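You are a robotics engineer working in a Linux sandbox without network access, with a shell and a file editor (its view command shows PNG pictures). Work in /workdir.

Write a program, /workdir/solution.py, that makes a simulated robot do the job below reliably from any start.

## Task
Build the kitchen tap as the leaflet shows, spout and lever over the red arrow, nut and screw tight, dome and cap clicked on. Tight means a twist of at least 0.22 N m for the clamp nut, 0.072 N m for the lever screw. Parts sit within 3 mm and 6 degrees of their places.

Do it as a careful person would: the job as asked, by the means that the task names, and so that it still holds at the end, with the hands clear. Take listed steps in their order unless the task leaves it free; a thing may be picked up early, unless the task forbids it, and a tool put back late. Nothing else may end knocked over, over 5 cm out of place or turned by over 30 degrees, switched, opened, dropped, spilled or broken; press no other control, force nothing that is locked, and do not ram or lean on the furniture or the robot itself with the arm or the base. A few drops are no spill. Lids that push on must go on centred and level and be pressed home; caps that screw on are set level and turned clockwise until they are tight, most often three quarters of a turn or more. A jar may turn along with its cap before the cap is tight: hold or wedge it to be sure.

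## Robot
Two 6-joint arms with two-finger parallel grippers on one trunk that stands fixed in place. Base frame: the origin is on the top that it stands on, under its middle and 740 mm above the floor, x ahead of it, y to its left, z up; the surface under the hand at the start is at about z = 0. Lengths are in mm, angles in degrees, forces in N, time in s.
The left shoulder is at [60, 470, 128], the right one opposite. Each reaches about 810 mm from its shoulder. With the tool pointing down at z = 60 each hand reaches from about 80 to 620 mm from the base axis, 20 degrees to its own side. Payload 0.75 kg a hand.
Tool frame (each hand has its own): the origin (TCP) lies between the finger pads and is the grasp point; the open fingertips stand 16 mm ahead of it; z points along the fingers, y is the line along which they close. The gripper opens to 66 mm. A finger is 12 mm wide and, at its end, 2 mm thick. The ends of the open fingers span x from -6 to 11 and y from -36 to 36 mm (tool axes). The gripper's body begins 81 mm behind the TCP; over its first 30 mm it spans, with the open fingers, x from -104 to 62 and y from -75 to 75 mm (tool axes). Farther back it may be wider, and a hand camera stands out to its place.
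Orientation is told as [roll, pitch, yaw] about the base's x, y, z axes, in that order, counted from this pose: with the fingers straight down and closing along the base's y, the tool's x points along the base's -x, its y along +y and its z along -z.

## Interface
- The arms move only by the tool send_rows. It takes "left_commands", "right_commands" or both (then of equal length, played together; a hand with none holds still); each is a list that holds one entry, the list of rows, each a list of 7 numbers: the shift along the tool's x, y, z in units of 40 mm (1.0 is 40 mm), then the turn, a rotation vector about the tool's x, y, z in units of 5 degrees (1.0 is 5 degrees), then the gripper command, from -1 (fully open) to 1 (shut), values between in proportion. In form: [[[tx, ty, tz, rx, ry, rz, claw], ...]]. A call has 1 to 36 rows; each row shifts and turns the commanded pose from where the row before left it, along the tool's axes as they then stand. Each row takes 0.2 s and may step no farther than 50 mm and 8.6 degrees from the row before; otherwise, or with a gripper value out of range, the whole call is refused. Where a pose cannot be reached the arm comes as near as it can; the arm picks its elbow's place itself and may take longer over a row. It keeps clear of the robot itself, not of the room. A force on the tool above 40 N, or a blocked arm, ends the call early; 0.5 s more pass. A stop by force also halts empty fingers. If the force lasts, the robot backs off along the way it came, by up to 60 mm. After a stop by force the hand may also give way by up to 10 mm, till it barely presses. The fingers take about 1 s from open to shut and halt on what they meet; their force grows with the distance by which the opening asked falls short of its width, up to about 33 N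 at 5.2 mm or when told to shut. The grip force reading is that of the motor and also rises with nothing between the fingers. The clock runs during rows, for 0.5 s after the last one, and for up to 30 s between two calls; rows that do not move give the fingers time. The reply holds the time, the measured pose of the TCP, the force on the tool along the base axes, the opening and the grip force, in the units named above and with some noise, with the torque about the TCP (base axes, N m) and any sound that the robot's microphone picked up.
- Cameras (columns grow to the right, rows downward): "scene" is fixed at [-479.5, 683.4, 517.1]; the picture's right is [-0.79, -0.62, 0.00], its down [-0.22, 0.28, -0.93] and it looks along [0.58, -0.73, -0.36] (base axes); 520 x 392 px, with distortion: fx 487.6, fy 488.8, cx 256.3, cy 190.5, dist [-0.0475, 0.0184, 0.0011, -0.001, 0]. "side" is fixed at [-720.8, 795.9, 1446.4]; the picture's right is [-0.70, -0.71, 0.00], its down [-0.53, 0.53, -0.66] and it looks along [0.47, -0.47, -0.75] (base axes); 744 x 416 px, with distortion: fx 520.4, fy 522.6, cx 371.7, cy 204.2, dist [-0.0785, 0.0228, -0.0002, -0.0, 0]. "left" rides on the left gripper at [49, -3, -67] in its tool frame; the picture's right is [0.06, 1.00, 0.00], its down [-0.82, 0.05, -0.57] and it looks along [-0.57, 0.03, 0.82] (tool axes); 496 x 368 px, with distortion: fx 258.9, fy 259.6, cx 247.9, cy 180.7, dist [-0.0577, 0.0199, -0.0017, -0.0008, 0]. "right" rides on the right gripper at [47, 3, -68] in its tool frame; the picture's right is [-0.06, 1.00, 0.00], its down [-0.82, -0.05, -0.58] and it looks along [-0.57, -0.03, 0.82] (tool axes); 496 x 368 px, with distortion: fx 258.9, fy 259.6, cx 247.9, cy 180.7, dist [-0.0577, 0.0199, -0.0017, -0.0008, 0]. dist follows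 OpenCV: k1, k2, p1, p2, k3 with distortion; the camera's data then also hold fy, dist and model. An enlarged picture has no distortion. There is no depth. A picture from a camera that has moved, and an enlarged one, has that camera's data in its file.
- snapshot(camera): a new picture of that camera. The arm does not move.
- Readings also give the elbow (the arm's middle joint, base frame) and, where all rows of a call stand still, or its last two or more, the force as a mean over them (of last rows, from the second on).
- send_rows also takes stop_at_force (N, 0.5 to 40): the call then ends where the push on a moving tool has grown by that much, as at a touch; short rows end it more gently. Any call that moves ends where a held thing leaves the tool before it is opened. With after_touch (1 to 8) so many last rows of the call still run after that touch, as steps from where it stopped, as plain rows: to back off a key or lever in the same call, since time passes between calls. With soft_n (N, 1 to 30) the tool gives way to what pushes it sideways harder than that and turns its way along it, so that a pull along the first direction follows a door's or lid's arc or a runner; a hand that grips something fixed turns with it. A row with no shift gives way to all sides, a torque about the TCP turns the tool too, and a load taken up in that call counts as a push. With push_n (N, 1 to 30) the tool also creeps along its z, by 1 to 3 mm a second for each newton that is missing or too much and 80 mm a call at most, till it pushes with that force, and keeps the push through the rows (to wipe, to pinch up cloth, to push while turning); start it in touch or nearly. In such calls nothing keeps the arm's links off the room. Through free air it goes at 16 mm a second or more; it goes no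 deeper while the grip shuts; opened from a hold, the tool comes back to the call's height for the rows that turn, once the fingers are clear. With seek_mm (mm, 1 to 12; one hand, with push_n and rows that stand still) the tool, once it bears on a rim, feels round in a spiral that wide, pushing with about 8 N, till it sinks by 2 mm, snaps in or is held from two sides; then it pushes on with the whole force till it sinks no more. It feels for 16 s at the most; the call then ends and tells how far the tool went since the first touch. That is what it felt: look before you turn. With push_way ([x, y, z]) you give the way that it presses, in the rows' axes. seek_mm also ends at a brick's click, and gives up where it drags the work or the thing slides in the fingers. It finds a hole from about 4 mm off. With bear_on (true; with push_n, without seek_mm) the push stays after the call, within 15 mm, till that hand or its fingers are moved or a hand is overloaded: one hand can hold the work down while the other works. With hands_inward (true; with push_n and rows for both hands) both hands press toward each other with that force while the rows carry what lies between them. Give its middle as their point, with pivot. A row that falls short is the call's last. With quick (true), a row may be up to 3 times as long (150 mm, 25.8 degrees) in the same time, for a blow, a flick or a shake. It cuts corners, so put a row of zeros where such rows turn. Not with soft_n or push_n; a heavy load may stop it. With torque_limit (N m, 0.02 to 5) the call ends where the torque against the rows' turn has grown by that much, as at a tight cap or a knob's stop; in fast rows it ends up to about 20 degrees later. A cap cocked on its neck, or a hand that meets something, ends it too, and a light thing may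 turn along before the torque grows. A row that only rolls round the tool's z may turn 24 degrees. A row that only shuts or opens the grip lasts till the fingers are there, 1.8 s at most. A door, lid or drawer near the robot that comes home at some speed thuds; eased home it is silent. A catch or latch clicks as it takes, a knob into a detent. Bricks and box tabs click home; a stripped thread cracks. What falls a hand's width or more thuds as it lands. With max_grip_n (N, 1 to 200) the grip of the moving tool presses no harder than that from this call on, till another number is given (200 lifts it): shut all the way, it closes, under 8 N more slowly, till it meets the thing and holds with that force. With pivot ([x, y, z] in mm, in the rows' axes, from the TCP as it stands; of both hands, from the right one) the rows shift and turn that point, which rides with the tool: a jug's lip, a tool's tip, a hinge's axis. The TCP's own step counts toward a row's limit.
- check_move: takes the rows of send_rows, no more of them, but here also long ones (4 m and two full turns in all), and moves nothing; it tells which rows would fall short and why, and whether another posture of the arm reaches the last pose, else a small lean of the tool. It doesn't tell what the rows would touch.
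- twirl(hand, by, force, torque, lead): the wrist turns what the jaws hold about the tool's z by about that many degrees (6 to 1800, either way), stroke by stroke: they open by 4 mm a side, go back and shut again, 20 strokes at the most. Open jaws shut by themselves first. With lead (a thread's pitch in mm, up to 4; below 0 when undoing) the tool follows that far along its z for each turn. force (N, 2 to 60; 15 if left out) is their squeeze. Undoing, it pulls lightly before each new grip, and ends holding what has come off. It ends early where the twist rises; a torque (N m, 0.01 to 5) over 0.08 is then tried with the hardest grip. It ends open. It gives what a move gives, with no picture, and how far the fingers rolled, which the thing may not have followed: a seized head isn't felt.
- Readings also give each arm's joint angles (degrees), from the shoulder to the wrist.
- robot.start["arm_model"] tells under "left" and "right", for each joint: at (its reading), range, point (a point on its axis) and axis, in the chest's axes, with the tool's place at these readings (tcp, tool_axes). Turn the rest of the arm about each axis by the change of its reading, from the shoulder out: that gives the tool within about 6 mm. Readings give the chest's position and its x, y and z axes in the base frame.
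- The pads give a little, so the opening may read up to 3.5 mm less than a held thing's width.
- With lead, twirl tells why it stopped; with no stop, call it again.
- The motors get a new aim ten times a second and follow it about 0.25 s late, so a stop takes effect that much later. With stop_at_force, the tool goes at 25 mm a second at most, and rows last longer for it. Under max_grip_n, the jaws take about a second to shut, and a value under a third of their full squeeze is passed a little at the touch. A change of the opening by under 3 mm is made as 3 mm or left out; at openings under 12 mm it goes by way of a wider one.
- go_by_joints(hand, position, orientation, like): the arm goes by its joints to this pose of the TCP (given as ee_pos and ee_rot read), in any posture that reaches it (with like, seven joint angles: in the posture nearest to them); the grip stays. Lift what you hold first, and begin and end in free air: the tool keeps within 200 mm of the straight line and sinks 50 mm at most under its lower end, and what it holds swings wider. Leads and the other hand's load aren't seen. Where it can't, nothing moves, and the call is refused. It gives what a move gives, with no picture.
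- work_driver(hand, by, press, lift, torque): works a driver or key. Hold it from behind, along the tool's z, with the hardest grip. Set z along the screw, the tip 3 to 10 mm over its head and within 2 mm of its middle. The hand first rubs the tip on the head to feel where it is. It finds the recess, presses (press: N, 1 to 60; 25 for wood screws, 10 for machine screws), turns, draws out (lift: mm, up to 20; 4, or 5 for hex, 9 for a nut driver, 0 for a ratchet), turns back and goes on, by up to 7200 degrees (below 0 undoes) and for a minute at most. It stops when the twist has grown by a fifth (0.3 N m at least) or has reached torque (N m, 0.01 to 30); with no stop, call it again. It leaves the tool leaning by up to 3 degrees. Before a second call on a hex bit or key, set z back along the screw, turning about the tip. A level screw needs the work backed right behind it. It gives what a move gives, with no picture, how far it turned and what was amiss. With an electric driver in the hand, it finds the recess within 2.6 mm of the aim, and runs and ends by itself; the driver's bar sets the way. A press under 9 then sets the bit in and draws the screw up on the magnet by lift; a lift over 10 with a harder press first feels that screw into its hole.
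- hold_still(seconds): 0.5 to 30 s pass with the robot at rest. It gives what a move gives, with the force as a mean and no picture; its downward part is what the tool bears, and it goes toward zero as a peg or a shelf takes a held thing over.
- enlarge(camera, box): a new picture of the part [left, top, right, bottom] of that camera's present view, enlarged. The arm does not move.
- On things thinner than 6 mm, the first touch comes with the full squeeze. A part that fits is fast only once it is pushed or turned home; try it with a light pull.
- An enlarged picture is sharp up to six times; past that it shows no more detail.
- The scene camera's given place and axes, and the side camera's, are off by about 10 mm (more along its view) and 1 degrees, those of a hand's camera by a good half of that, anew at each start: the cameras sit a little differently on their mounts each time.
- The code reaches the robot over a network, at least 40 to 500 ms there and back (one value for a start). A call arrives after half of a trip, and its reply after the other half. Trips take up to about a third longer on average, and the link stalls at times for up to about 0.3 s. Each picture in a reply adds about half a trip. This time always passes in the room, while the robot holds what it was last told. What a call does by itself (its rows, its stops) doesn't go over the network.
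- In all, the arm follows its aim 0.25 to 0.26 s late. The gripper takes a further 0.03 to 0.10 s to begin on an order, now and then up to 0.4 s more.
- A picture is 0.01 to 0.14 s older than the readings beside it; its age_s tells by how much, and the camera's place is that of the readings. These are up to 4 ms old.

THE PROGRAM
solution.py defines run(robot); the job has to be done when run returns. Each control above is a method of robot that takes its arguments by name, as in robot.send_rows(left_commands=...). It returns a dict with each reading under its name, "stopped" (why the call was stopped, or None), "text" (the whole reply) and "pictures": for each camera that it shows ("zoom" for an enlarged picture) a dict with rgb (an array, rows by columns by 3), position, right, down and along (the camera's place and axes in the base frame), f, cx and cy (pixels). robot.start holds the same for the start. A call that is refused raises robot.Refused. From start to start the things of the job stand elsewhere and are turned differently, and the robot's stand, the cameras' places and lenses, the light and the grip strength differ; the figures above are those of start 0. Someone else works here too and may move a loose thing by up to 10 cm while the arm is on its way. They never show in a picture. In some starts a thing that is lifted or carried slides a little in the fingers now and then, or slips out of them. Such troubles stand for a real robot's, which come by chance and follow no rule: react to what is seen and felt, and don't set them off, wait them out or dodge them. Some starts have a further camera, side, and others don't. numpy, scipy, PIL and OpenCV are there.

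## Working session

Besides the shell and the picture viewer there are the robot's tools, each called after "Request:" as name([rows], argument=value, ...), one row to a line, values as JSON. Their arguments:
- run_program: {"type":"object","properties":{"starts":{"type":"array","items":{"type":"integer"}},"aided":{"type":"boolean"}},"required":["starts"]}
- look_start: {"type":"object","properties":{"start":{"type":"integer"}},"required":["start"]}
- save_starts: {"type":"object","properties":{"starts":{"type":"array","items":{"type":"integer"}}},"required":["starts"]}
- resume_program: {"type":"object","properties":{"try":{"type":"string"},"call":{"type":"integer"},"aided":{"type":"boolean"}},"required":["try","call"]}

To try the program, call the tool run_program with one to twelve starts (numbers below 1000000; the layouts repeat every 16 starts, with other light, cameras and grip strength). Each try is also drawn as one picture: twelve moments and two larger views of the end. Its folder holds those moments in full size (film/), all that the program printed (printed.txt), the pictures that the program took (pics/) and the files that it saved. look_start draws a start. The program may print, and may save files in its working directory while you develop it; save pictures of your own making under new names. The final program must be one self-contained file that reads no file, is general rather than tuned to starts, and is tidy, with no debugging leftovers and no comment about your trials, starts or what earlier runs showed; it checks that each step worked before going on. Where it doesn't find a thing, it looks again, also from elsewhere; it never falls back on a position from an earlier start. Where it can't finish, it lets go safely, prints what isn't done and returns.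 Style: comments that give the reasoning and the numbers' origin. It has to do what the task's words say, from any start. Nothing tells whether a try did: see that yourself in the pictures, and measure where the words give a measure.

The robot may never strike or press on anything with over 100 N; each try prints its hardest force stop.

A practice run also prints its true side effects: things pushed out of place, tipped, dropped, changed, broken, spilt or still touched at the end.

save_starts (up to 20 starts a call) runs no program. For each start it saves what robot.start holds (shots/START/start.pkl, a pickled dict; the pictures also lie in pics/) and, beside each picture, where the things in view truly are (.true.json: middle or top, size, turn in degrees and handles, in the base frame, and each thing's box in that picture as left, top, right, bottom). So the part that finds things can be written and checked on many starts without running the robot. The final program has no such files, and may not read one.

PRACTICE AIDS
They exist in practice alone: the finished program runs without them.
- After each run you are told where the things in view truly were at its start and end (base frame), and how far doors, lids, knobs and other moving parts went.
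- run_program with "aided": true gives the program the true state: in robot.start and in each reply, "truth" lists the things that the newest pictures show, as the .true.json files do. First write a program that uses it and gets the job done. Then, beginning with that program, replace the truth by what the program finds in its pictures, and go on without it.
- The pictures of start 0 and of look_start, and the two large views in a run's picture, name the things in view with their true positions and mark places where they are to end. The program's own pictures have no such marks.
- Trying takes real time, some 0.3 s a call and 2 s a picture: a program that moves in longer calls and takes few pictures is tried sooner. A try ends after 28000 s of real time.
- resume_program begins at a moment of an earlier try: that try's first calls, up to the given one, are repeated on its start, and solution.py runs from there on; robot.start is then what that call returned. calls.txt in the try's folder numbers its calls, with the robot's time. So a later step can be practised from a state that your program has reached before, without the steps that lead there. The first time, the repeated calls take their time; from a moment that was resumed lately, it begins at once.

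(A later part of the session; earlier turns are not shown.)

```bash
cd /workdir && ls -la src dev runs && cat build.py
```

```text
dev:
total 88
drwxr-xr-x 2 agent agent  4096 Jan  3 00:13 .
drwxr-xr-x 9 agent agent  4096 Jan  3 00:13 ..
-rw-r--r-- 1 agent agent  4541 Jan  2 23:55 base0.py
-rw-r--r-- 1 agent agent  1513 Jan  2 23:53 e1.py
-rw-r--r-- 1 agent agent   679 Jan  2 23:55 e2.py
-rw-r--r-- 1 agent agent  1713 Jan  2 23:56 e3.py
-rw-r--r-- 1 agent agent   578 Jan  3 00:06 e4.py
-rw-r--r-- 1 agent agent  1564 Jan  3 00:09 e5.py
-rw-r--r-- 1 agent agent 28373 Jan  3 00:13 lib.py
-rw-r--r-- 1 agent agent  1672 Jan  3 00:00 off.py
-rw-r--r-- 1 agent agent  1668 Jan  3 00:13 ol.py
-rw-r--r-- 1 agent agent  5585 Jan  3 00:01 st1.py
-rw-r--r-- 1 agent agent  1215 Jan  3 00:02 st2.py
-rw-r--r-- 1 agent agent  3494 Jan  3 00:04 st3.py

runs:
total 60
drwxr-xr-x 15 agent agent 4096 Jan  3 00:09 .
drwxr-xr-x  9 agent agent 4096 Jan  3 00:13 ..
drwxr-xr-x  4 agent agent 4096 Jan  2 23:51 002_start15
drwxr-xr-x  4 agent agent 4096 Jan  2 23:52 003_start15
drwxr-xr-x  4 agent agent 4096 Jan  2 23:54 004_start15
drwxr-xr-x  4 agent agent 4096 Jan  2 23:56 005_start15
drwxr-xr-x  4 agent agent 4096 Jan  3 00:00 006_start14
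drwxr-xr-x  4 agent agent 4096 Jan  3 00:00 006_start15
drwxr-xr-x  4 agent agent 4096 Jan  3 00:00 006_start2
drwxr-xr-x  4 agent agent 4096 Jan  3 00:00 006_start9
drwxr-xr-x  4 agent agent 4096 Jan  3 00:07 007_start15
drwxr-xr-x  4 agent agent 4096 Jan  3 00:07 007_start20
drwxr-xr-x  4 agent agent 4096 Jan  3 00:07 007_start37
drwxr-xr-x  4 agent agent 4096 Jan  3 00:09 008_start15
drwxr-xr-x  4 agent agent 4096 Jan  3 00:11 009_start15

src:
total 52
drwxr-xr-x 2 agent agent 4096 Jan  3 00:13 .
drwxr-xr-x 9 agent agent 4096 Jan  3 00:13 ..
-rw-r--r-- 1 agent agent  241 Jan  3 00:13 00_head.py
-rw-r--r-- 1 agent agent 1986 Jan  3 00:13 10_geometry.py
-rw-r--r-- 1 agent agent 2837 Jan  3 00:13 20_chain.py
-rw-r--r-- 1 agent agent 5176 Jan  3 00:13 30_arm.py
-rw-r--r-- 1 agent agent 9808 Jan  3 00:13 40_vision.py
-rw-r--r-- 1 agent agent 3697 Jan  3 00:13 45_shapes.py
-rw-r--r-- 1 agent agent 4628 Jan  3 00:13 50_calib.py
import sys,glob
src=''.join(open(f).read() for f in sorted(glob.glob('/workdir/src/*.py')))
open('/workdir/dev/lib.py','w').write(src)
open('/workdir/solution.py','w').write(src+''.join('\n'+open('/workdir/dev/'+f).read() for f in sys.argv[1:]))
```

```bash
cd /workdir && cat src/00_head.py src/10_geometry.py src/20_chain.py src/30_arm.py
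```

```text
"""Builds the kitchen tap."""
import collections
import functools
import itertools
import math
import re

import cv2
import numpy as np
from scipy import ndimage
from scipy.spatial import cKDTree
from scipy.spatial.transform import Rotation


# ---------------------------------------------------------------- geometry
# Poses are 4x4 matrices, lengths mm, angles degrees.

X, Y, Z = np.eye(3)


def unit(v):
    return v / np.maximum(np.linalg.norm(v, axis=-1, keepdims=True), 1e-9)


def wrap(angle, period=360):
    return (angle + period / 2) % period - period / 2


def rot(vector):
    return cv2.Rodrigues(np.radians(np.asarray(vector, float)))[0]


def rotvec(matrix):
    return np.degrees(cv2.Rodrigues(np.ascontiguousarray(matrix[:3, :3]))[0].ravel())


def pose(rotation=np.eye(3), place=(0, 0, 0)):
    result = np.eye(4)
    result[:3, :3], result[:3, 3] = rotation, place
    return result


def shift(place):
    return pose(place=place)


def turn(vector):
    return pose(rot(vector))


def inv(T):
    return pose(T[:3, :3].T, -T[:3, :3].T @ T[:3, 3])


def apply(T, points):
    return np.asarray(points, float) @ T[:3, :3].T + T[:3, 3]


def from_six(six):
    return pose(rot(six[:3]), six[3:])


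def to_six(T):
    return np.r_[rotvec(T), T[:3, 3]]


def heading(T):
    return math.degrees(math.atan2(T[1, 0], T[0, 0]))


def lean(T):
    return math.degrees(math.acos(np.clip(T[2, 2], -1, 1)))


def compass(angles):
    a = np.radians(angles)
    return np.stack([np.cos(a), np.sin(a), np.zeros_like(a)], -1)


def cross(a, b):
    """np.cross for single vectors, without its overhead."""
    return np.array([a[1] * b[2] - a[2] * b[1], a[2] * b[0] - a[0] * b[2], a[0] * b[1] - a[1] * b[0]])


def swing(axis, a, b):
    """The angle about an axis that takes a towards b."""
    return math.degrees(math.atan2(axis @ cross(a, b), a @ b - (a @ axis) * (b @ axis)))


def jacobian(function, x, step=1e-3):
    value = function(x)
    return value, np.array([(function(x + e * step) - value) / step for e in np.eye(len(x))]).T


DOWN = turn(180 * Y)  # the tool's orientation at roll, pitch, yaw = 0


class Trouble(Exception):
    """A step did not work out; its caller may try again in another way."""


# ---------------------------------------------------------------- kinematics

JOINTS = [0, 1, 3, 4, 5, 6]  # the third of the seven reported angles is a dummy


class Chain:
    """An arm as its motors report it: waist, shoulder, elbow and a spherical wrist."""

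    def __init__(self, start, side):
        model = start["arm_model"][side]
        chest = pose(np.array(start["chest axes"]).T, start["chest position"])
        self.home = np.array(model["at"])[JOINTS]
        self.low, self.high = np.array(model["range"])[JOINTS].T
        self.points = apply(chest, np.array(model["point"])[JOINTS])
        self.axes = unit(np.array(model["axis"])[JOINTS] @ chest[:3, :3].T)
        tool = chest @ pose(np.array(model["tool_axes"]).T, model["tcp"])
        self.tool = pose(Rotation.from_matrix(tool[:3, :3]).as_matrix(), tool[:3, 3])
        self.shoulder = self.points[1]
        self.wrist_in_tool = apply(inv(self.tool), self.points[4])

    def links(self, q):
        """How each link has moved since the start."""
        moved, result = np.eye(4), []
        for axis, point, angle in zip(self.axes, self.points, q - self.home):
            R = rot(axis * angle)
            moved = moved @ pose(R, point - R @ point)
            result.append(moved)
        return result

    def forward(self, q):
        return self.links(q)[-1] @ self.tool

    def inverse(self, T):
        """Joint angles for a pose, elbow up and wrist unflipped; None beyond reach."""
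        a = self.axes
        upper, fore = self.points[2] - self.shoulder, self.points[4] - self.points[2]
        wrist = apply(T, self.wrist_in_tool) - self.shoulder
        bend = (wrist @ wrist - upper @ upper - fore @ fore) / (2 * math.sqrt((upper @ upper) * (fore @ fore)))
        if abs(bend) > 1:
            return None
        d = np.zeros(6)
        d[0] = swing(a[0], upper + fore, wrist)
        d[2] = math.degrees(math.acos(bend)) - swing(a[2], upper, fore)
        waist, elbow = rot(a[0] * d[0]), rot(a[2] * d[2])
        d[1] = swing(a[1], upper + elbow @ fore, waist.T @ wrist)
        rest = (waist @ rot(a[1] * d[1]) @ elbow).T @ T[:3, :3] @ self.tool[:3, :3].T
        d[4] = math.degrees(math.acos(np.clip(a[3] @ rest @ self.tool[:3, 2], -1, 1)))
        at_home = swing(a[4], a[3], self.tool[:3, 2])
        d[4] = math.copysign(d[4], at_home) - at_home
        pitch = rot(a[4] * d[4])
        d[3] = swing(a[3], pitch @ a[5], rest @ a[5])
        d[5] = swing(a[5], a[4], (rot(a[3] * d[3]) @ pitch).T @ rest @ a[4])
        return wrap(self.home + d)

    def allows(self, q, spare=3.0):
        """Inside the joint ranges, and off the straight elbow (11 degrees) and the straight wrist."""
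        return (q is not None and (q > self.low + spare).all() and (q < self.high - spare).all()
                and q[2] > 18 and q[4] > 14)


# ---------------------------------------------------------------- one arm

# What the readings do not know: the base's tilt and shift, the six joints' zero errors, and the
# camera's tilt and shift on its mount. These are their likely sizes, from the robot's description.
ERROR_SPREAD = np.array([0.6] * 3 + [4.0] * 3 + [1.2, 1.0, 1.0, 3.0, 2.5, 3.0] + [0.6] * 3 + [6.0] * 3)


def camera_pose(picture):
    axes = np.array([picture["right"], picture["down"], picture["along"]]).T
    return pose(Rotation.from_matrix(axes).as_matrix(), picture["position"])


class Arm:
    """Moves one arm by true poses. q holds the joint angles as read, aim those commanded."""

    def __init__(self, robot, side):
        self.robot, self.side = robot, side
        self.chain = Chain(robot.start, side)
        self.lens = robot.start["pictures"][side]
        self.told_mount = inv(self.chain.tool) @ camera_pose(self.lens)
        self.set_errors(np.zeros(len(ERROR_SPREAD)))
        self.read(robot.start)
        self.aim, self.goal = self.q.copy(), self.q.copy()
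        self.claw = -1.0
        self.heard = ""

    def set_errors(self, errors):
        self.errors = errors
        self.base = shift(self.chain.shoulder) @ from_six(errors[:6]) @ shift(-self.chain.shoulder)
        self.zeros = errors[6:12]
        self.mount = self.told_mount @ from_six(errors[12:])

    def tool_at(self, q):
        return self.base @ self.chain.forward(q + self.zeros)

    @property
    def tool(self):
        return self.tool_at(self.q)

    def solve(self, T, spare=3.0):
        """Joint readings at which the tool truly has this pose, or None."""
        q = self.chain.inverse(inv(self.base) @ T)
        q = None if q is None else q - self.zeros
        return q if self.chain.allows(q, spare) else None

    def joints_from(self, told):
        """Poses are reported finer than joint angles, except where the elbow is nearly straight."""
        q = self.chain.inverse(told)
        return q if q is not None and np.abs(q - self.q).max() < 3 else self.q

    def joints_of(self, picture):
        return self.joints_from(camera_pose(picture) @ inv(self.told_mount))

    def read(self, reply):
        side = self.side
        self.q = np.array(reply[side + "_joint angles"])[JOINTS]
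        attitude = Rotation.from_euler("xyz", reply[side + "_ee_rot"], degrees=True).as_matrix()
        self.q = self.joints_from(pose(attitude, reply[side + "_ee_pos"]) @ DOWN)
        self.force = np.array(reply.get(side + "_mean force", reply[side + "_force"]))
        self.moment = np.array(reply[side + "_moment"])
        self.width = reply[side + "_width"]

    def send(self, aims, speed=40.0, rest=0, **options):
        """Command a line of joint angles at so many mm a row. Returns why it ended early, or None."""
        path = [self.aim]
        for aim in aims:
            last = path[-1]
            step = to_six(inv(self.chain.forward(last)) @ self.chain.forward(aim))
            size = max(np.linalg.norm(step[3:]), 5.5 * np.linalg.norm(step[:3]), 5.5 * np.abs(aim - last).max())
            count = max(1, math.ceil(size / speed))  # 40 mm go with 7.3 degrees, under a row's 50 and 8.6
            path += [last + (aim - last) * (k + 1) / count for k in range(count)]
        path += [path[-1]] * rest
        poses = [self.chain.forward(q) for q in path]
        steps = [to_six(inv(a) @ b) for a, b in zip(poses, poses[1:])]
        rows = [np.r_[step[3:] / 40, step[:3] / 5, self.claw].tolist() for step in steps]
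        for first in range(0, len(rows), 36):
            reply = self.robot.send_rows(**{self.side + "_commands": [rows[first:first + 36]]}, **options)
            self.read(reply)
            self.heard += " ".join(re.findall("click|crack|thud", reply["text"]))
            why = reply["stopped"] or ("out of reach" if "out of reach" in reply["text"] else None)
            if why:
                self.aim, self.goal = self.q.copy(), self.q.copy()  # the robot does the same
                return why
        self.aim = path[-1]
        return None

    def look(self, points=None, margin=10.0):
        """A picture enlarged on these points, with a margin in mm; without points, the whole view."""
        size = np.array(self.lens["rgb"].shape[1::-1])
        low, high = np.zeros(2), size
        if points is not None:
            seen = apply(inv(self.tool @ self.mount), np.atleast_2d(points))
            depth = np.maximum(seen[:, 2:], 20)
            flat = seen[:, :2] / depth
            flat = flat * (1 + self.lens["dist"][0] * np.minimum((flat ** 2).sum(1, keepdims=True), 1))
            at, pad = [self.lens["cx"], self.lens["cy"]] + self.lens["f"] * flat, self.lens["f"] * margin / depth
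            low, high = (at - pad).min(0), (at + pad).max(0)
            half = size / 2 * np.clip(((high - low) / size).max(), 1 / 6, 1)  # no detail is gained past six times
            middle = np.clip((low + high) / 2, half, size - half)
            low, high = middle - half, middle + half
        reply = self.robot.enlarge(camera=self.side, box=[int(round(v)) for v in (*low, *high)])
        return View(self, reply["pictures"]["zoom"])
```

```bash
cd /workdir && cat src/40_vision.py src/45_shapes.py src/50_calib.py dev/ol.py; cat /tmp/c.py
```

```text
# ---------------------------------------------------------------- fitting outlines to pictures

# An edge is told by a step in one mix of red, green and blue, which is higher inside the thing.
# Chrome takes any colour, so there a step of any kind counts.
ANY = np.zeros(3)
RED = np.array([1.0, -1.0, 0.0])
YELLOW = np.array([0.5, 0.5, -1.0])
PALE = np.array([0.7, 0.3, 0.0])
DARK = np.array([0.0, -0.4, -0.6])
BLUE = np.array([-1.0, -0.3, 0.8])
DIRECTIONS = 12  # edge directions told apart in coarse searches


class View:
    """One undistorted picture of a hand camera, with the joint angles at which it was taken."""

    def __init__(self, arm, picture):
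        self.arm, self.q, self.width = arm, arm.joints_of(picture), arm.width
        self.rgb = np.ascontiguousarray(picture["rgb"])
        self.f, self.centre = picture["f"], np.array([picture["cx"], picture["cy"]])
        self.size = np.array(self.rgb.shape[1::-1])

    @property
    def camera(self):
        """Worked out anew each time, so that old pictures gain from a later calibration."""
        return self.arm.tool_at(self.q) @ self.arm.mount

    def pixels(self, in_camera):
        return self.centre + self.f * in_camera[..., :2] / np.maximum(in_camera[..., 2:], 1.0)

    def project(self, points):
        return self.pixels(apply(inv(self.camera), points))

    def rays(self, pixels):
        flat = (np.asarray(pixels, float) - self.centre) / self.f
        return unit(np.concatenate([flat, np.ones_like(flat[..., :1])], -1) @ self.camera[:3, :3].T)

    def on_level(self, pixels, height):
        eye, rays = self.camera[:3, 3], self.rays(pixels)
        return eye + rays * (height - eye[2]) / np.minimum(rays[..., 2:], -1e-3)

    def shows(self, pixels, border=3):
        return ((pixels > border) & (pixels < self.size - 1 - border)).all(-1)

    def smooth(self):
        return cv2.GaussianBlur(self.rgb.astype(np.float32), (0, 0), 0.8)

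    def mask_of(self, solids):
        """The pixels covered by convex solids, each given by points in the camera's frame."""
        mask = np.zeros(self.rgb.shape[:2], np.uint8)
        for solid in solids:
            corners = np.clip(self.pixels(solid), -5000, 5000)
            cv2.fillConvexPoly(mask, cv2.convexHull(np.round(corners).astype(np.int32)), 1)
        return mask

    def fingers(self):
        to_camera = inv(self.arm.mount)
        mask = self.mask_of([apply(to_camera, finger) for finger in finger_solids(self.width)])
        return cv2.dilate(mask, np.ones((7, 7), np.uint8))


class Outline:
    """Points along a thing's visible edges: place, direction, outward side and kind of edge."""

    def __init__(self):
        self.rows = np.zeros((0, 4, 3))

    def add(self, points, along, outward, mix):
        self.rows = np.concatenate([self.rows, np.stack(np.broadcast_arrays(points, along, outward, mix), 1)])

    def line(self, a, b, outward, mix, count):
        a, b = np.asarray(a, float), np.asarray(b, float)
        self.add(a + (b - a) * np.linspace(0.12, 0.88, count)[:, None], unit(b - a), outward, mix)

    def circle(self, radius, height, mix, angles, outward=1):
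        spokes = compass(angles)
        self.add(spokes * radius + Z * height, compass(angles + 90), spokes * outward, mix)

    def flanks(self, radius, low, high, eye, mix, count):
        """The two lines along which an upright cylinder turns away from the eye."""
        distance = math.hypot(*eye[:2])
        if distance > 1.5 * radius:
            spread = math.degrees(math.acos(radius / distance))
            for spoke in compass(swing(Z, X, eye) + np.array([spread, -spread])):
                self.line(spoke * radius + Z * low, spoke * radius + Z * high, spoke, mix, count)

    def keep(self, which):
        self.rows = self.rows[which]
        return self

    @property
    def points(self):
        return self.rows[:, 0]


class Overlay:
    """An outline laid over one picture."""

    def __init__(self, view, camera, outline, hidden):
        self.view, self.to_camera, self.outline, self.hidden = view, inv(camera), outline, hidden
        self.image = view.smooth()
        self.slopes = np.stack([cv2.Sobel(self.image, cv2.CV_32F, *d, ksize=3) / 8 for d in ((1, 0), (0, 1))])
        # Most of any picture is plain, so the median slope is the camera's grain.
        self.grain = max(0.35, float(np.median(np.linalg.norm(self.slopes[0, ::3, ::3], axis=-1))))

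    def lay(self, T):
        """Model points in sight, their pixels, outward normals in the picture and colour mixes."""
        relative = self.to_camera @ T
        points, along, outward, mix = self.outline(inv(relative)[:3, 3]).rows.transpose(1, 0, 2)
        at, ahead, outside = (self.view.pixels(apply(relative, points + 0.1 * d)) for d in (0, along, outward))
        normals = unit(ahead - at)[:, ::-1] * [1, -1]
        normals *= np.where(((outside - at) * normals).sum(1, keepdims=True) < 0, -1, 1)
        seen = self.view.shows(at)
        columns, rows = np.round(at[seen]).astype(int).T
        seen[seen] = self.hidden[rows, columns] == 0
        return points[seen], at[seen], normals[seen], mix[seen]

    def edge_maps(self):
        """For each direction, how clearly (0 to 1) each pixel lies on an edge of that direction."""
        return edge_maps(self.slopes, self.grain) * (self.hidden == 0)

    def slide(self, T, reach):
        """The best place for the outline within reach (mm) across the line of sight, and its score."""
        points, at, normals, _ = self.lay(T)
        if len(at) < 12:
            return T, 0.0
        scale = apply(self.to_camera @ T, points.mean(0))[2] / self.view.f
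        span = int(min(reach / scale, 150)) + 1
        votes = np.zeros((2 * span + 1, 2 * span + 1), np.float32)
        for corner, direction in zip(np.round(at).astype(int) - span, direction_of(normals)):
            (left, top), (right, bottom) = np.maximum(corner, 0), np.minimum(corner + 2 * span + 1, self.view.size)
            votes[top - corner[1]:bottom - corner[1], left - corner[0]:right - corner[0]] += \
                self.edge_maps[direction, top:bottom, left:right]
        _, score, _, best = cv2.minMaxLoc(votes)
        return shift((np.array(best) - span) * scale @ self.to_camera[:2, :3]) @ T, score / (len(at) + 10)

    def match(self, T, reach):
        """For each model point, the likeliest edge within reach (pixels) along its normal."""
        points, at, normals, mix = self.lay(T)
        if not len(at):
            return points, at, normals, np.zeros(0)
        steps = np.arange(-reach - 1.5, reach + 1.6, 0.5)
        grid = (at[:, None] + normals[:, None] * steps[:, None]).astype(np.float32)
        colours = cv2.remap(self.image, grid, None, cv2.INTER_LINEAR, borderMode=cv2.BORDER_REPLICATE)
        fall = colours[:, :-2] - colours[:, 2:]
        rise = np.where(mix.any(1)[:, None], 1.5 * np.einsum("nsc,nc->ns", fall, mix), np.linalg.norm(fall, axis=2))
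        before, here, after, steps = rise[:, :-2], rise[:, 1:-1], rise[:, 2:], steps[2:-2]
        clarity = np.where((here >= before) & (here > after) & (here > 2.5 * self.grain),
                           here / (np.abs(here) + 6 * self.grain), 0)
        pick = np.arange(len(at)), (clarity * np.exp(-0.5 * (steps / reach) ** 2)).argmax(1)
        between = 0.25 * (before[pick] - after[pick]) / np.minimum(before[pick] - 2 * here[pick] + after[pick], -1e-6)
        offsets = steps[pick[1]] + np.clip(between, -0.5, 0.5)
        return points, at + normals * offsets[:, None], normals, clarity[pick]


def direction_of(normals):
    return np.round(np.arctan2(normals[..., 1], normals[..., 0]) / np.pi * DIRECTIONS).astype(int) % DIRECTIONS


def edge_maps(slopes, grain):
    xx, xy, yy = ((slopes[i] * slopes[j]).sum(-1) for i, j in ((0, 0), (0, 1), (1, 1)))
    energy = xx + yy + 1e-6
    # Dividing by the strongest slope nearby keeps a glaring edge as thin as a faint one.
    clarity = np.sqrt(energy / (cv2.dilate(energy, np.ones((5, 5), np.uint8)) + (5 * grain) ** 2))
    maps = []
    for c, s, _ in compass(np.arange(DIRECTIONS) * 180 / DIRECTIONS).tolist():
        maps.append(clarity * ((c * c * xx + 2 * c * s * xy + s * s * yy) / energy) ** 4)
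    return np.array(maps)


Fit = collections.namedtuple("Fit", "pose share count information")


def refine(overlays, T, expected, spread, reaches=(4, 3, 2, 1.5)):
    """Move a pose until its outline lies on the pictures' edges.

    spread tells how far (degrees about, mm along its own axes) the pose may be from the expected one.
    The result's share is the part of the outline in sight that found an edge.
    """
    x, prior = to_six(inv(expected) @ T), np.diag(1 / np.square(np.asarray(spread, float)))
    for reach in reaches:
        matches = [overlay.match(expected @ from_six(x), reach) for overlay in overlays]
        clarity = np.concatenate([match[3] for match in matches])
        if len(clarity) < 12:
            return Fit(T, 0.0, 0, np.zeros((6, 6)))

        def misses(six, origin=expected):
            moved = origin @ from_six(six)
            return np.concatenate([((o.view.pixels(apply(o.to_camera @ moved, points)) - found) * normals).sum(1)
                                   for o, (points, found, normals, _) in zip(overlays, matches)])

        for _ in range(3):
            miss, slope = jacobian(misses, x)
            weights = clarity / (1 + (miss / (0.3 * reach)) ** 2)
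            x = x - np.linalg.solve(slope.T * weights @ slope + prior, slope.T @ (weights * miss) + prior @ x)
    T = expected @ from_six(x)
    miss, slope = jacobian(lambda six: misses(six, T), np.zeros(6))
    hits = (np.abs(miss) < 1.0) & (clarity > 0)
    return Fit(T, hits.mean(), int(hits.sum()), slope[hits].T @ slope[hits])


# ---------------------------------------------------------------- the stand and the hand

# The stand's frame lies on the bench under the tap body, with x along the red arrow.
SLAB_TOP, SLAB_BACK, SLAB_FRONT, SLAB_SIDE, SLAB_BEVEL = 50.0, -74.5, 75.5, 55.0, 2.5
BODY_RADIUS, BODY_TOP = 20.5, 124.0
ARROW = np.array([(67.1, 0), (50.9, 16), (50.9, 5.3), (37.5, 5.3), (37.5, -5.3), (50.9, -5.3), (50.9, -16)])


def cylinder(radius, low, high):
    rim = compass(np.arange(0, 360, 15)) * radius
    return np.vstack([rim + Z * low, rim + Z * high])


def stand_outline(eye):
    outline = Outline()
    corners = np.c_[ARROW, np.full(len(ARROW), SLAB_TOP)]
    for a, b in zip(corners, np.roll(corners, -1, 0)):
        outline.line(a, b, cross(b - a, Z), RED, int(np.linalg.norm(b - a) / 2.4))
    corners = np.array([(SLAB_FRONT, SLAB_SIDE, SLAB_TOP), (SLAB_BACK, SLAB_SIDE, SLAB_TOP),
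                        (SLAB_BACK, -SLAB_SIDE, SLAB_TOP), (SLAB_FRONT, -SLAB_SIDE, SLAB_TOP)])
    for a, b in zip(corners, np.roll(corners, -1, 0)):
        outward = unit(cross(b - a, Z))
        behind = (a - eye) @ outward
        if behind > 0:  # only the far edges stand out against the bench
            bevel = SLAB_BEVEL * (outward if behind > eye[2] - SLAB_TOP else Z)
            outline.line(a - bevel, b - bevel, outward, PALE, 20)
    # Drop what the body hides: lines of sight that pass through it below its top.
    sight = outline.points[:, None] + (eye - outline.points)[:, None] * \
        np.linspace(0, (BODY_TOP + 2 - SLAB_TOP) / max(eye[2] - SLAB_TOP, 80), 30)[:, None]
    outline.keep(np.hypot(sight[..., 0], sight[..., 1]).min(1) > BODY_RADIUS + 2)
    outline.flanks(BODY_RADIUS, SLAB_TOP, BODY_TOP, eye, YELLOW, 16)
    facing = swing(Z, X, eye)
    spread = math.degrees(math.acos(min(1.0, BODY_RADIUS / math.hypot(*eye[:2]))))
    far_rim = facing + np.linspace(spread + 6, 354 - spread, 30)
    outline.circle(BODY_RADIUS, BODY_TOP, YELLOW, far_rim[np.abs(wrap(far_rim - 180)) > 16])  # but for the notch
    if spread > 50:
        outline.circle(BODY_RADIUS, SLAB_TOP, YELLOW, facing + np.linspace(6 - spread, spread - 6, 20))
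    return outline


# A fingertip ends 15.8 mm ahead of the TCP and spans x from -1.3 to 8.7, so its middle is off the tool's axis.
TIP_Z, TIP_FAR, TIP_NEAR, TIP_THICKNESS = 15.8, -1.3, 8.7, 1.6
FINGER_TAPER = [0.38, 0.27, 0.06, 0.42]  # growth per mm behind the tip: far side, camera side, inner face, back
FULL_OPENING = 66.0


def finger_section(width, back):
    """Corners of the +y finger some mm behind its tip: far inner, near inner, near outer, far outer."""
    far, near = TIP_FAR - FINGER_TAPER[0] * back, TIP_NEAR + FINGER_TAPER[1] * back
    inner = width / 2 + FINGER_TAPER[2] * back
    outer = width / 2 + TIP_THICKNESS + FINGER_TAPER[3] * min(back, 56)
    return np.c_[[far, near, near, far], [inner, inner, outer, outer], np.full(4, TIP_Z - back)]


def finger_solids(width):
    """Each finger as two convex pieces: the blade, and the knuckle beside the camera."""
    blade = np.vstack([finger_section(width, back) for back in (0, 56, 75)])
    knuckle = np.vstack([finger_section(width, 54), finger_section(width, 64) + 9 * X,
                         finger_section(width, 76) + 6 * X])
    return [solid * [1, side, 1] for solid in (blade, knuckle) for side in (1, -1)]


def finger_outline(width):
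    outline = Outline()
    for side in (1, -1):
        tip, root = (finger_section(width, back) * [1, side, 1] for back in (0, 14))
        outline.line(tip[0], tip[1], -side * Y, DARK, 14)
        outline.line(tip[0], root[0], -side * Y, DARK, 14)
        outline.line(tip[2], root[2], X, DARK, 14)
    return outline


# ---------------------------------------------------------------- calibration

def colour_masks(view):
    """Where a picture is brass-yellow and where it is red, by ratios, which the light changes little."""
    r, g, b = view.smooth().transpose(2, 0, 1) + 4
    return (b < 0.55 * r) & (b < 0.66 * g) & (g > 0.6 * r), (g < 0.56 * r) & (b < 0.62 * r) & (b > 0.72 * g)


def fit_stand(view, expected, reach):
    """The stand's pose as this view has it, sought within reach (mm) of the expected one."""
    camera = view.camera
    body = cylinder(BODY_RADIUS, SLAB_TOP, BODY_TOP)
    arrow = np.c_[ARROW, np.full(len(ARROW), SLAB_TOP)]
    middle = apply(expected, Z * SLAB_TOP)
    scale = np.linalg.norm(middle - camera[:3, 3]) / view.f
    span = int(reach / scale) + 1
    found = [np.pad(mask.astype(np.float32), span) for mask in colour_masks(view)]
    overlay = Overlay(view, camera, stand_outline, view.fingers())
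    starts = []
    for roll in (-8, -4, 0, 4, 8):  # the wrist's zero errors also turn the picture
        T = shift(middle) @ turn(unit(middle - camera[:3, 3]) * roll) @ shift(-middle) @ expected
        drawn = [view.mask_of([apply(inv(camera) @ T, solid)]).astype(np.float32) for solid in (body, arrow)]
        votes = sum(cv2.matchTemplate(a, b - 0.6 * cv2.blur(b, (31, 31)), cv2.TM_CCORR) / (b.sum() + 300)
                    for a, b in zip(found, drawn))
        _, score, _, best = cv2.minMaxLoc(votes)
        starts.append((score, shift(camera[:3, :2] @ (np.array(best) - span) * scale) @ T))
    starts = [T for _, T in sorted(starts, key=lambda s: -s[0])[:2]]
    fits = [refine([overlay], T, T, [4] * 3 + [15] * 3, (12, 9, 6, 4, 3, 2, 1.5)) for T in starts]
    return max(fits, key=lambda fit: fit.count)


def fit_fingers(view):
    """The tool's pose in the camera's frame, from the two fingertips."""
    overlay = Overlay(view, np.eye(4), lambda eye: finger_outline(view.width), np.zeros(view.rgb.shape[:2]))
    expected = inv(view.arm.mount)
    starts = [overlay.slide(shift(Z * depth) @ expected, 16) for depth in np.arange(-18, 18.1, 2)]
    starts = [T for T, _ in sorted(starts, key=lambda s: -s[1])[:4]]
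    fits = [refine([overlay], T, expected, [0.6] * 3 + [8] * 3, (8, 5, 3, 2, 1.5)) for T in starts]
    return max(fits, key=lambda fit: fit.count)


class Calibration:
    """Finds both arms' errors and the stand's pose from all sightings of the stand and of the fingers."""

    def __init__(self, arms, stand):
        self.arms, self.stand = arms, stand
        self.sightings = []

    def note(self, arm, q, in_camera, information, floor):
        """floor is the error (degrees, mm) left however sharp the picture is: gear play and flex."""
        doubt = np.linalg.inv(information + 1e-4 * np.eye(6)) + np.diag(np.repeat(floor, 3) ** 2)
        self.sightings.append((arm, q, in_camera, np.linalg.cholesky(np.linalg.inv(doubt)).T))

    def add_stand(self, view, reach):
        fit = fit_stand(view, self.stand, reach)
        good = fit.share > 0.7 and fit.count > 70
        if good:
            self.note(view.arm, view.q, inv(view.camera) @ fit.pose, fit.information, (0.08, 0.25))
            self.solve()
        return good

    def add_fingers(self, view):
        fit = fit_fingers(view)
        good = fit.share > 0.8 and fit.count > 65
        if good:
            self.note(view.arm, None, fit.pose, fit.information, (0.15, 0.1))
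            self.solve()
        return good

    def adopt(self, x):
        self.stand = pose(rot(Z * x[2]), (x[0], x[1], 0))
        for arm, errors in zip(self.arms, x[3:].reshape(2, -1)):
            arm.set_errors(errors)

    def misses(self, x):
        self.adopt(x)
        result = []
        for arm, q, in_camera, weight in self.sightings:
            expected = inv(arm.mount) if q is None else inv(arm.tool_at(q) @ arm.mount) @ self.stand
            result.append(weight @ to_six(inv(in_camera) @ expected))
        return np.concatenate(result)

    def solve(self):
        x = np.concatenate([self.stand[:2, 3], [heading(self.stand)]] + [arm.errors for arm in self.arms])
        prior = np.diag(np.r_[0, 0, 0, np.tile(ERROR_SPREAD ** -2, 2)])
        for tolerance in (300, 20, 4):  # first let a new sighting pull, then discount any that disagrees
            miss, slope = jacobian(self.misses, x, 0.01)
            weights = np.repeat(1 / (1 + (miss.reshape(-1, 6) ** 2).sum(1) / tolerance ** 2), 6)
            x = x - np.linalg.solve(slope.T * weights @ slope + prior + 1e-6 * np.eye(len(x)),
                                    slope.T @ (weights * miss) + prior @ x)
        self.adopt(x)
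"""offline helpers on top of lib"""
import sys,os,glob,pickle
sys.path.insert(0,'/workdir/dev')
import lib
from lib import *
from mont import mont
np.set_printoptions(precision=2,suppress=True,linewidth=200)
class Dummy: pass
def loadlog(run):
    L=pickle.load(open(run+'/log.pkl','rb'))
    files=sorted([f for f in glob.glob(run+'/pics/*.png') if not os.path.basename(f).startswith('000')],key=lambda f:int(os.path.basename(f).split('_')[0]))
    for c,p in L[0][2]['pictures'].items(): p['rgb']=cv2.imread(f'{run}/pics/000_{c}.png')[:,:,::-1]
    k=0
    for n,kw,r in L[1:]:
        for c,p in r.get('pictures',{}).items(): p['file']=files[k]; k+=1
    return L
def load(run,arms=None):
    L=loadlog(run); rb=Dummy(); rb.start=L[0][2]
    arms=arms or {s:Arm(rb,s) for s in('left','right')}; vs=[]
    for n,kw,r in L:
        if 'clock' in r:
            for a in arms.values(): a.read(r)
        if n=='enlarge' and kw['camera'] in arms:
            p=r['pictures']['zoom']; p['rgb']=cv2.imread(p['file'])[:,:,::-1]; v=View(arms[kw['camera']],p); v.file=p['file']; v.truth={t['name']:t for t in r.get('truth',[])}; vs.append(v)
    return L,arms,vs
def draw(view,outline,T,camera=None,hidden=None,text='',im=None):
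    o=Overlay(view,view.camera if camera is None else camera,outline,view.fingers() if hidden is None else hidden)
    im=view.rgb[:,:,::-1].copy() if im is None else im
    _,at,_,_=o.lay(T); _,found,_,cl=o.match(T,1.5)
    for a,f,c in zip(at,found,cl): cv2.circle(im,tuple(np.round(a*8).astype(int)),7,(0,255,0) if c>0 and np.linalg.norm(a-f)<1 else (255,0,255),-1,cv2.LINE_AA,3)
    cv2.putText(im,text,(3,14),0,.45,(0,0,255))
    return im
import sys; sys.path.insert(0,"/workdir/dev")
from ol import *
import time
s=int(sys.argv[1])
L,arms,vs=load(f'runs/006_start{s}')
B={15:(275,10),2:(325,60),9:(275,60),14:(275,10)}[s]
cal=Calibration(list(arms.values()),pose(rot(Z*90),(B[0]+10,B[1]-10,0)))
ims=[]
for side,u in(('left',vs[:45]),('right',vs[45:90])):
    t=time.time(); o=[]
    for k,v in enumerate(u[:30]):
        f=fit_stand(v,cal.stand,50 if k<4 else 15); o.append((round(float(f.share),2),f.count)); cal.add_stand(v,50 if k<4 else 15)
        if k in(5,9,14,29): print(k,arms[side].errors,cal.stand[:2,3],round(heading(cal.stand),2))
    print(o,time.time()-t)
    n=0
    for v in u:
        if v.shows(v.pixels(apply(inv(v.arm.mount),finger_outline(66).points))).all() and n<3:
            f=fit_fingers(v); n+=1; print('  fingers',f.share,to_six(v.arm.mount@f.pose)); ims.append(draw(v,lambda e:finger_outline(66),f.pose,np.eye(4),0*v.fingers()))
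pickle.dump(({k:a.errors for k,a in arms.items()},cal.stand),open(f'/tmp/cal{s}.pkl','wb'))
mont(ims[:4],f'v/m{s}.png')
```

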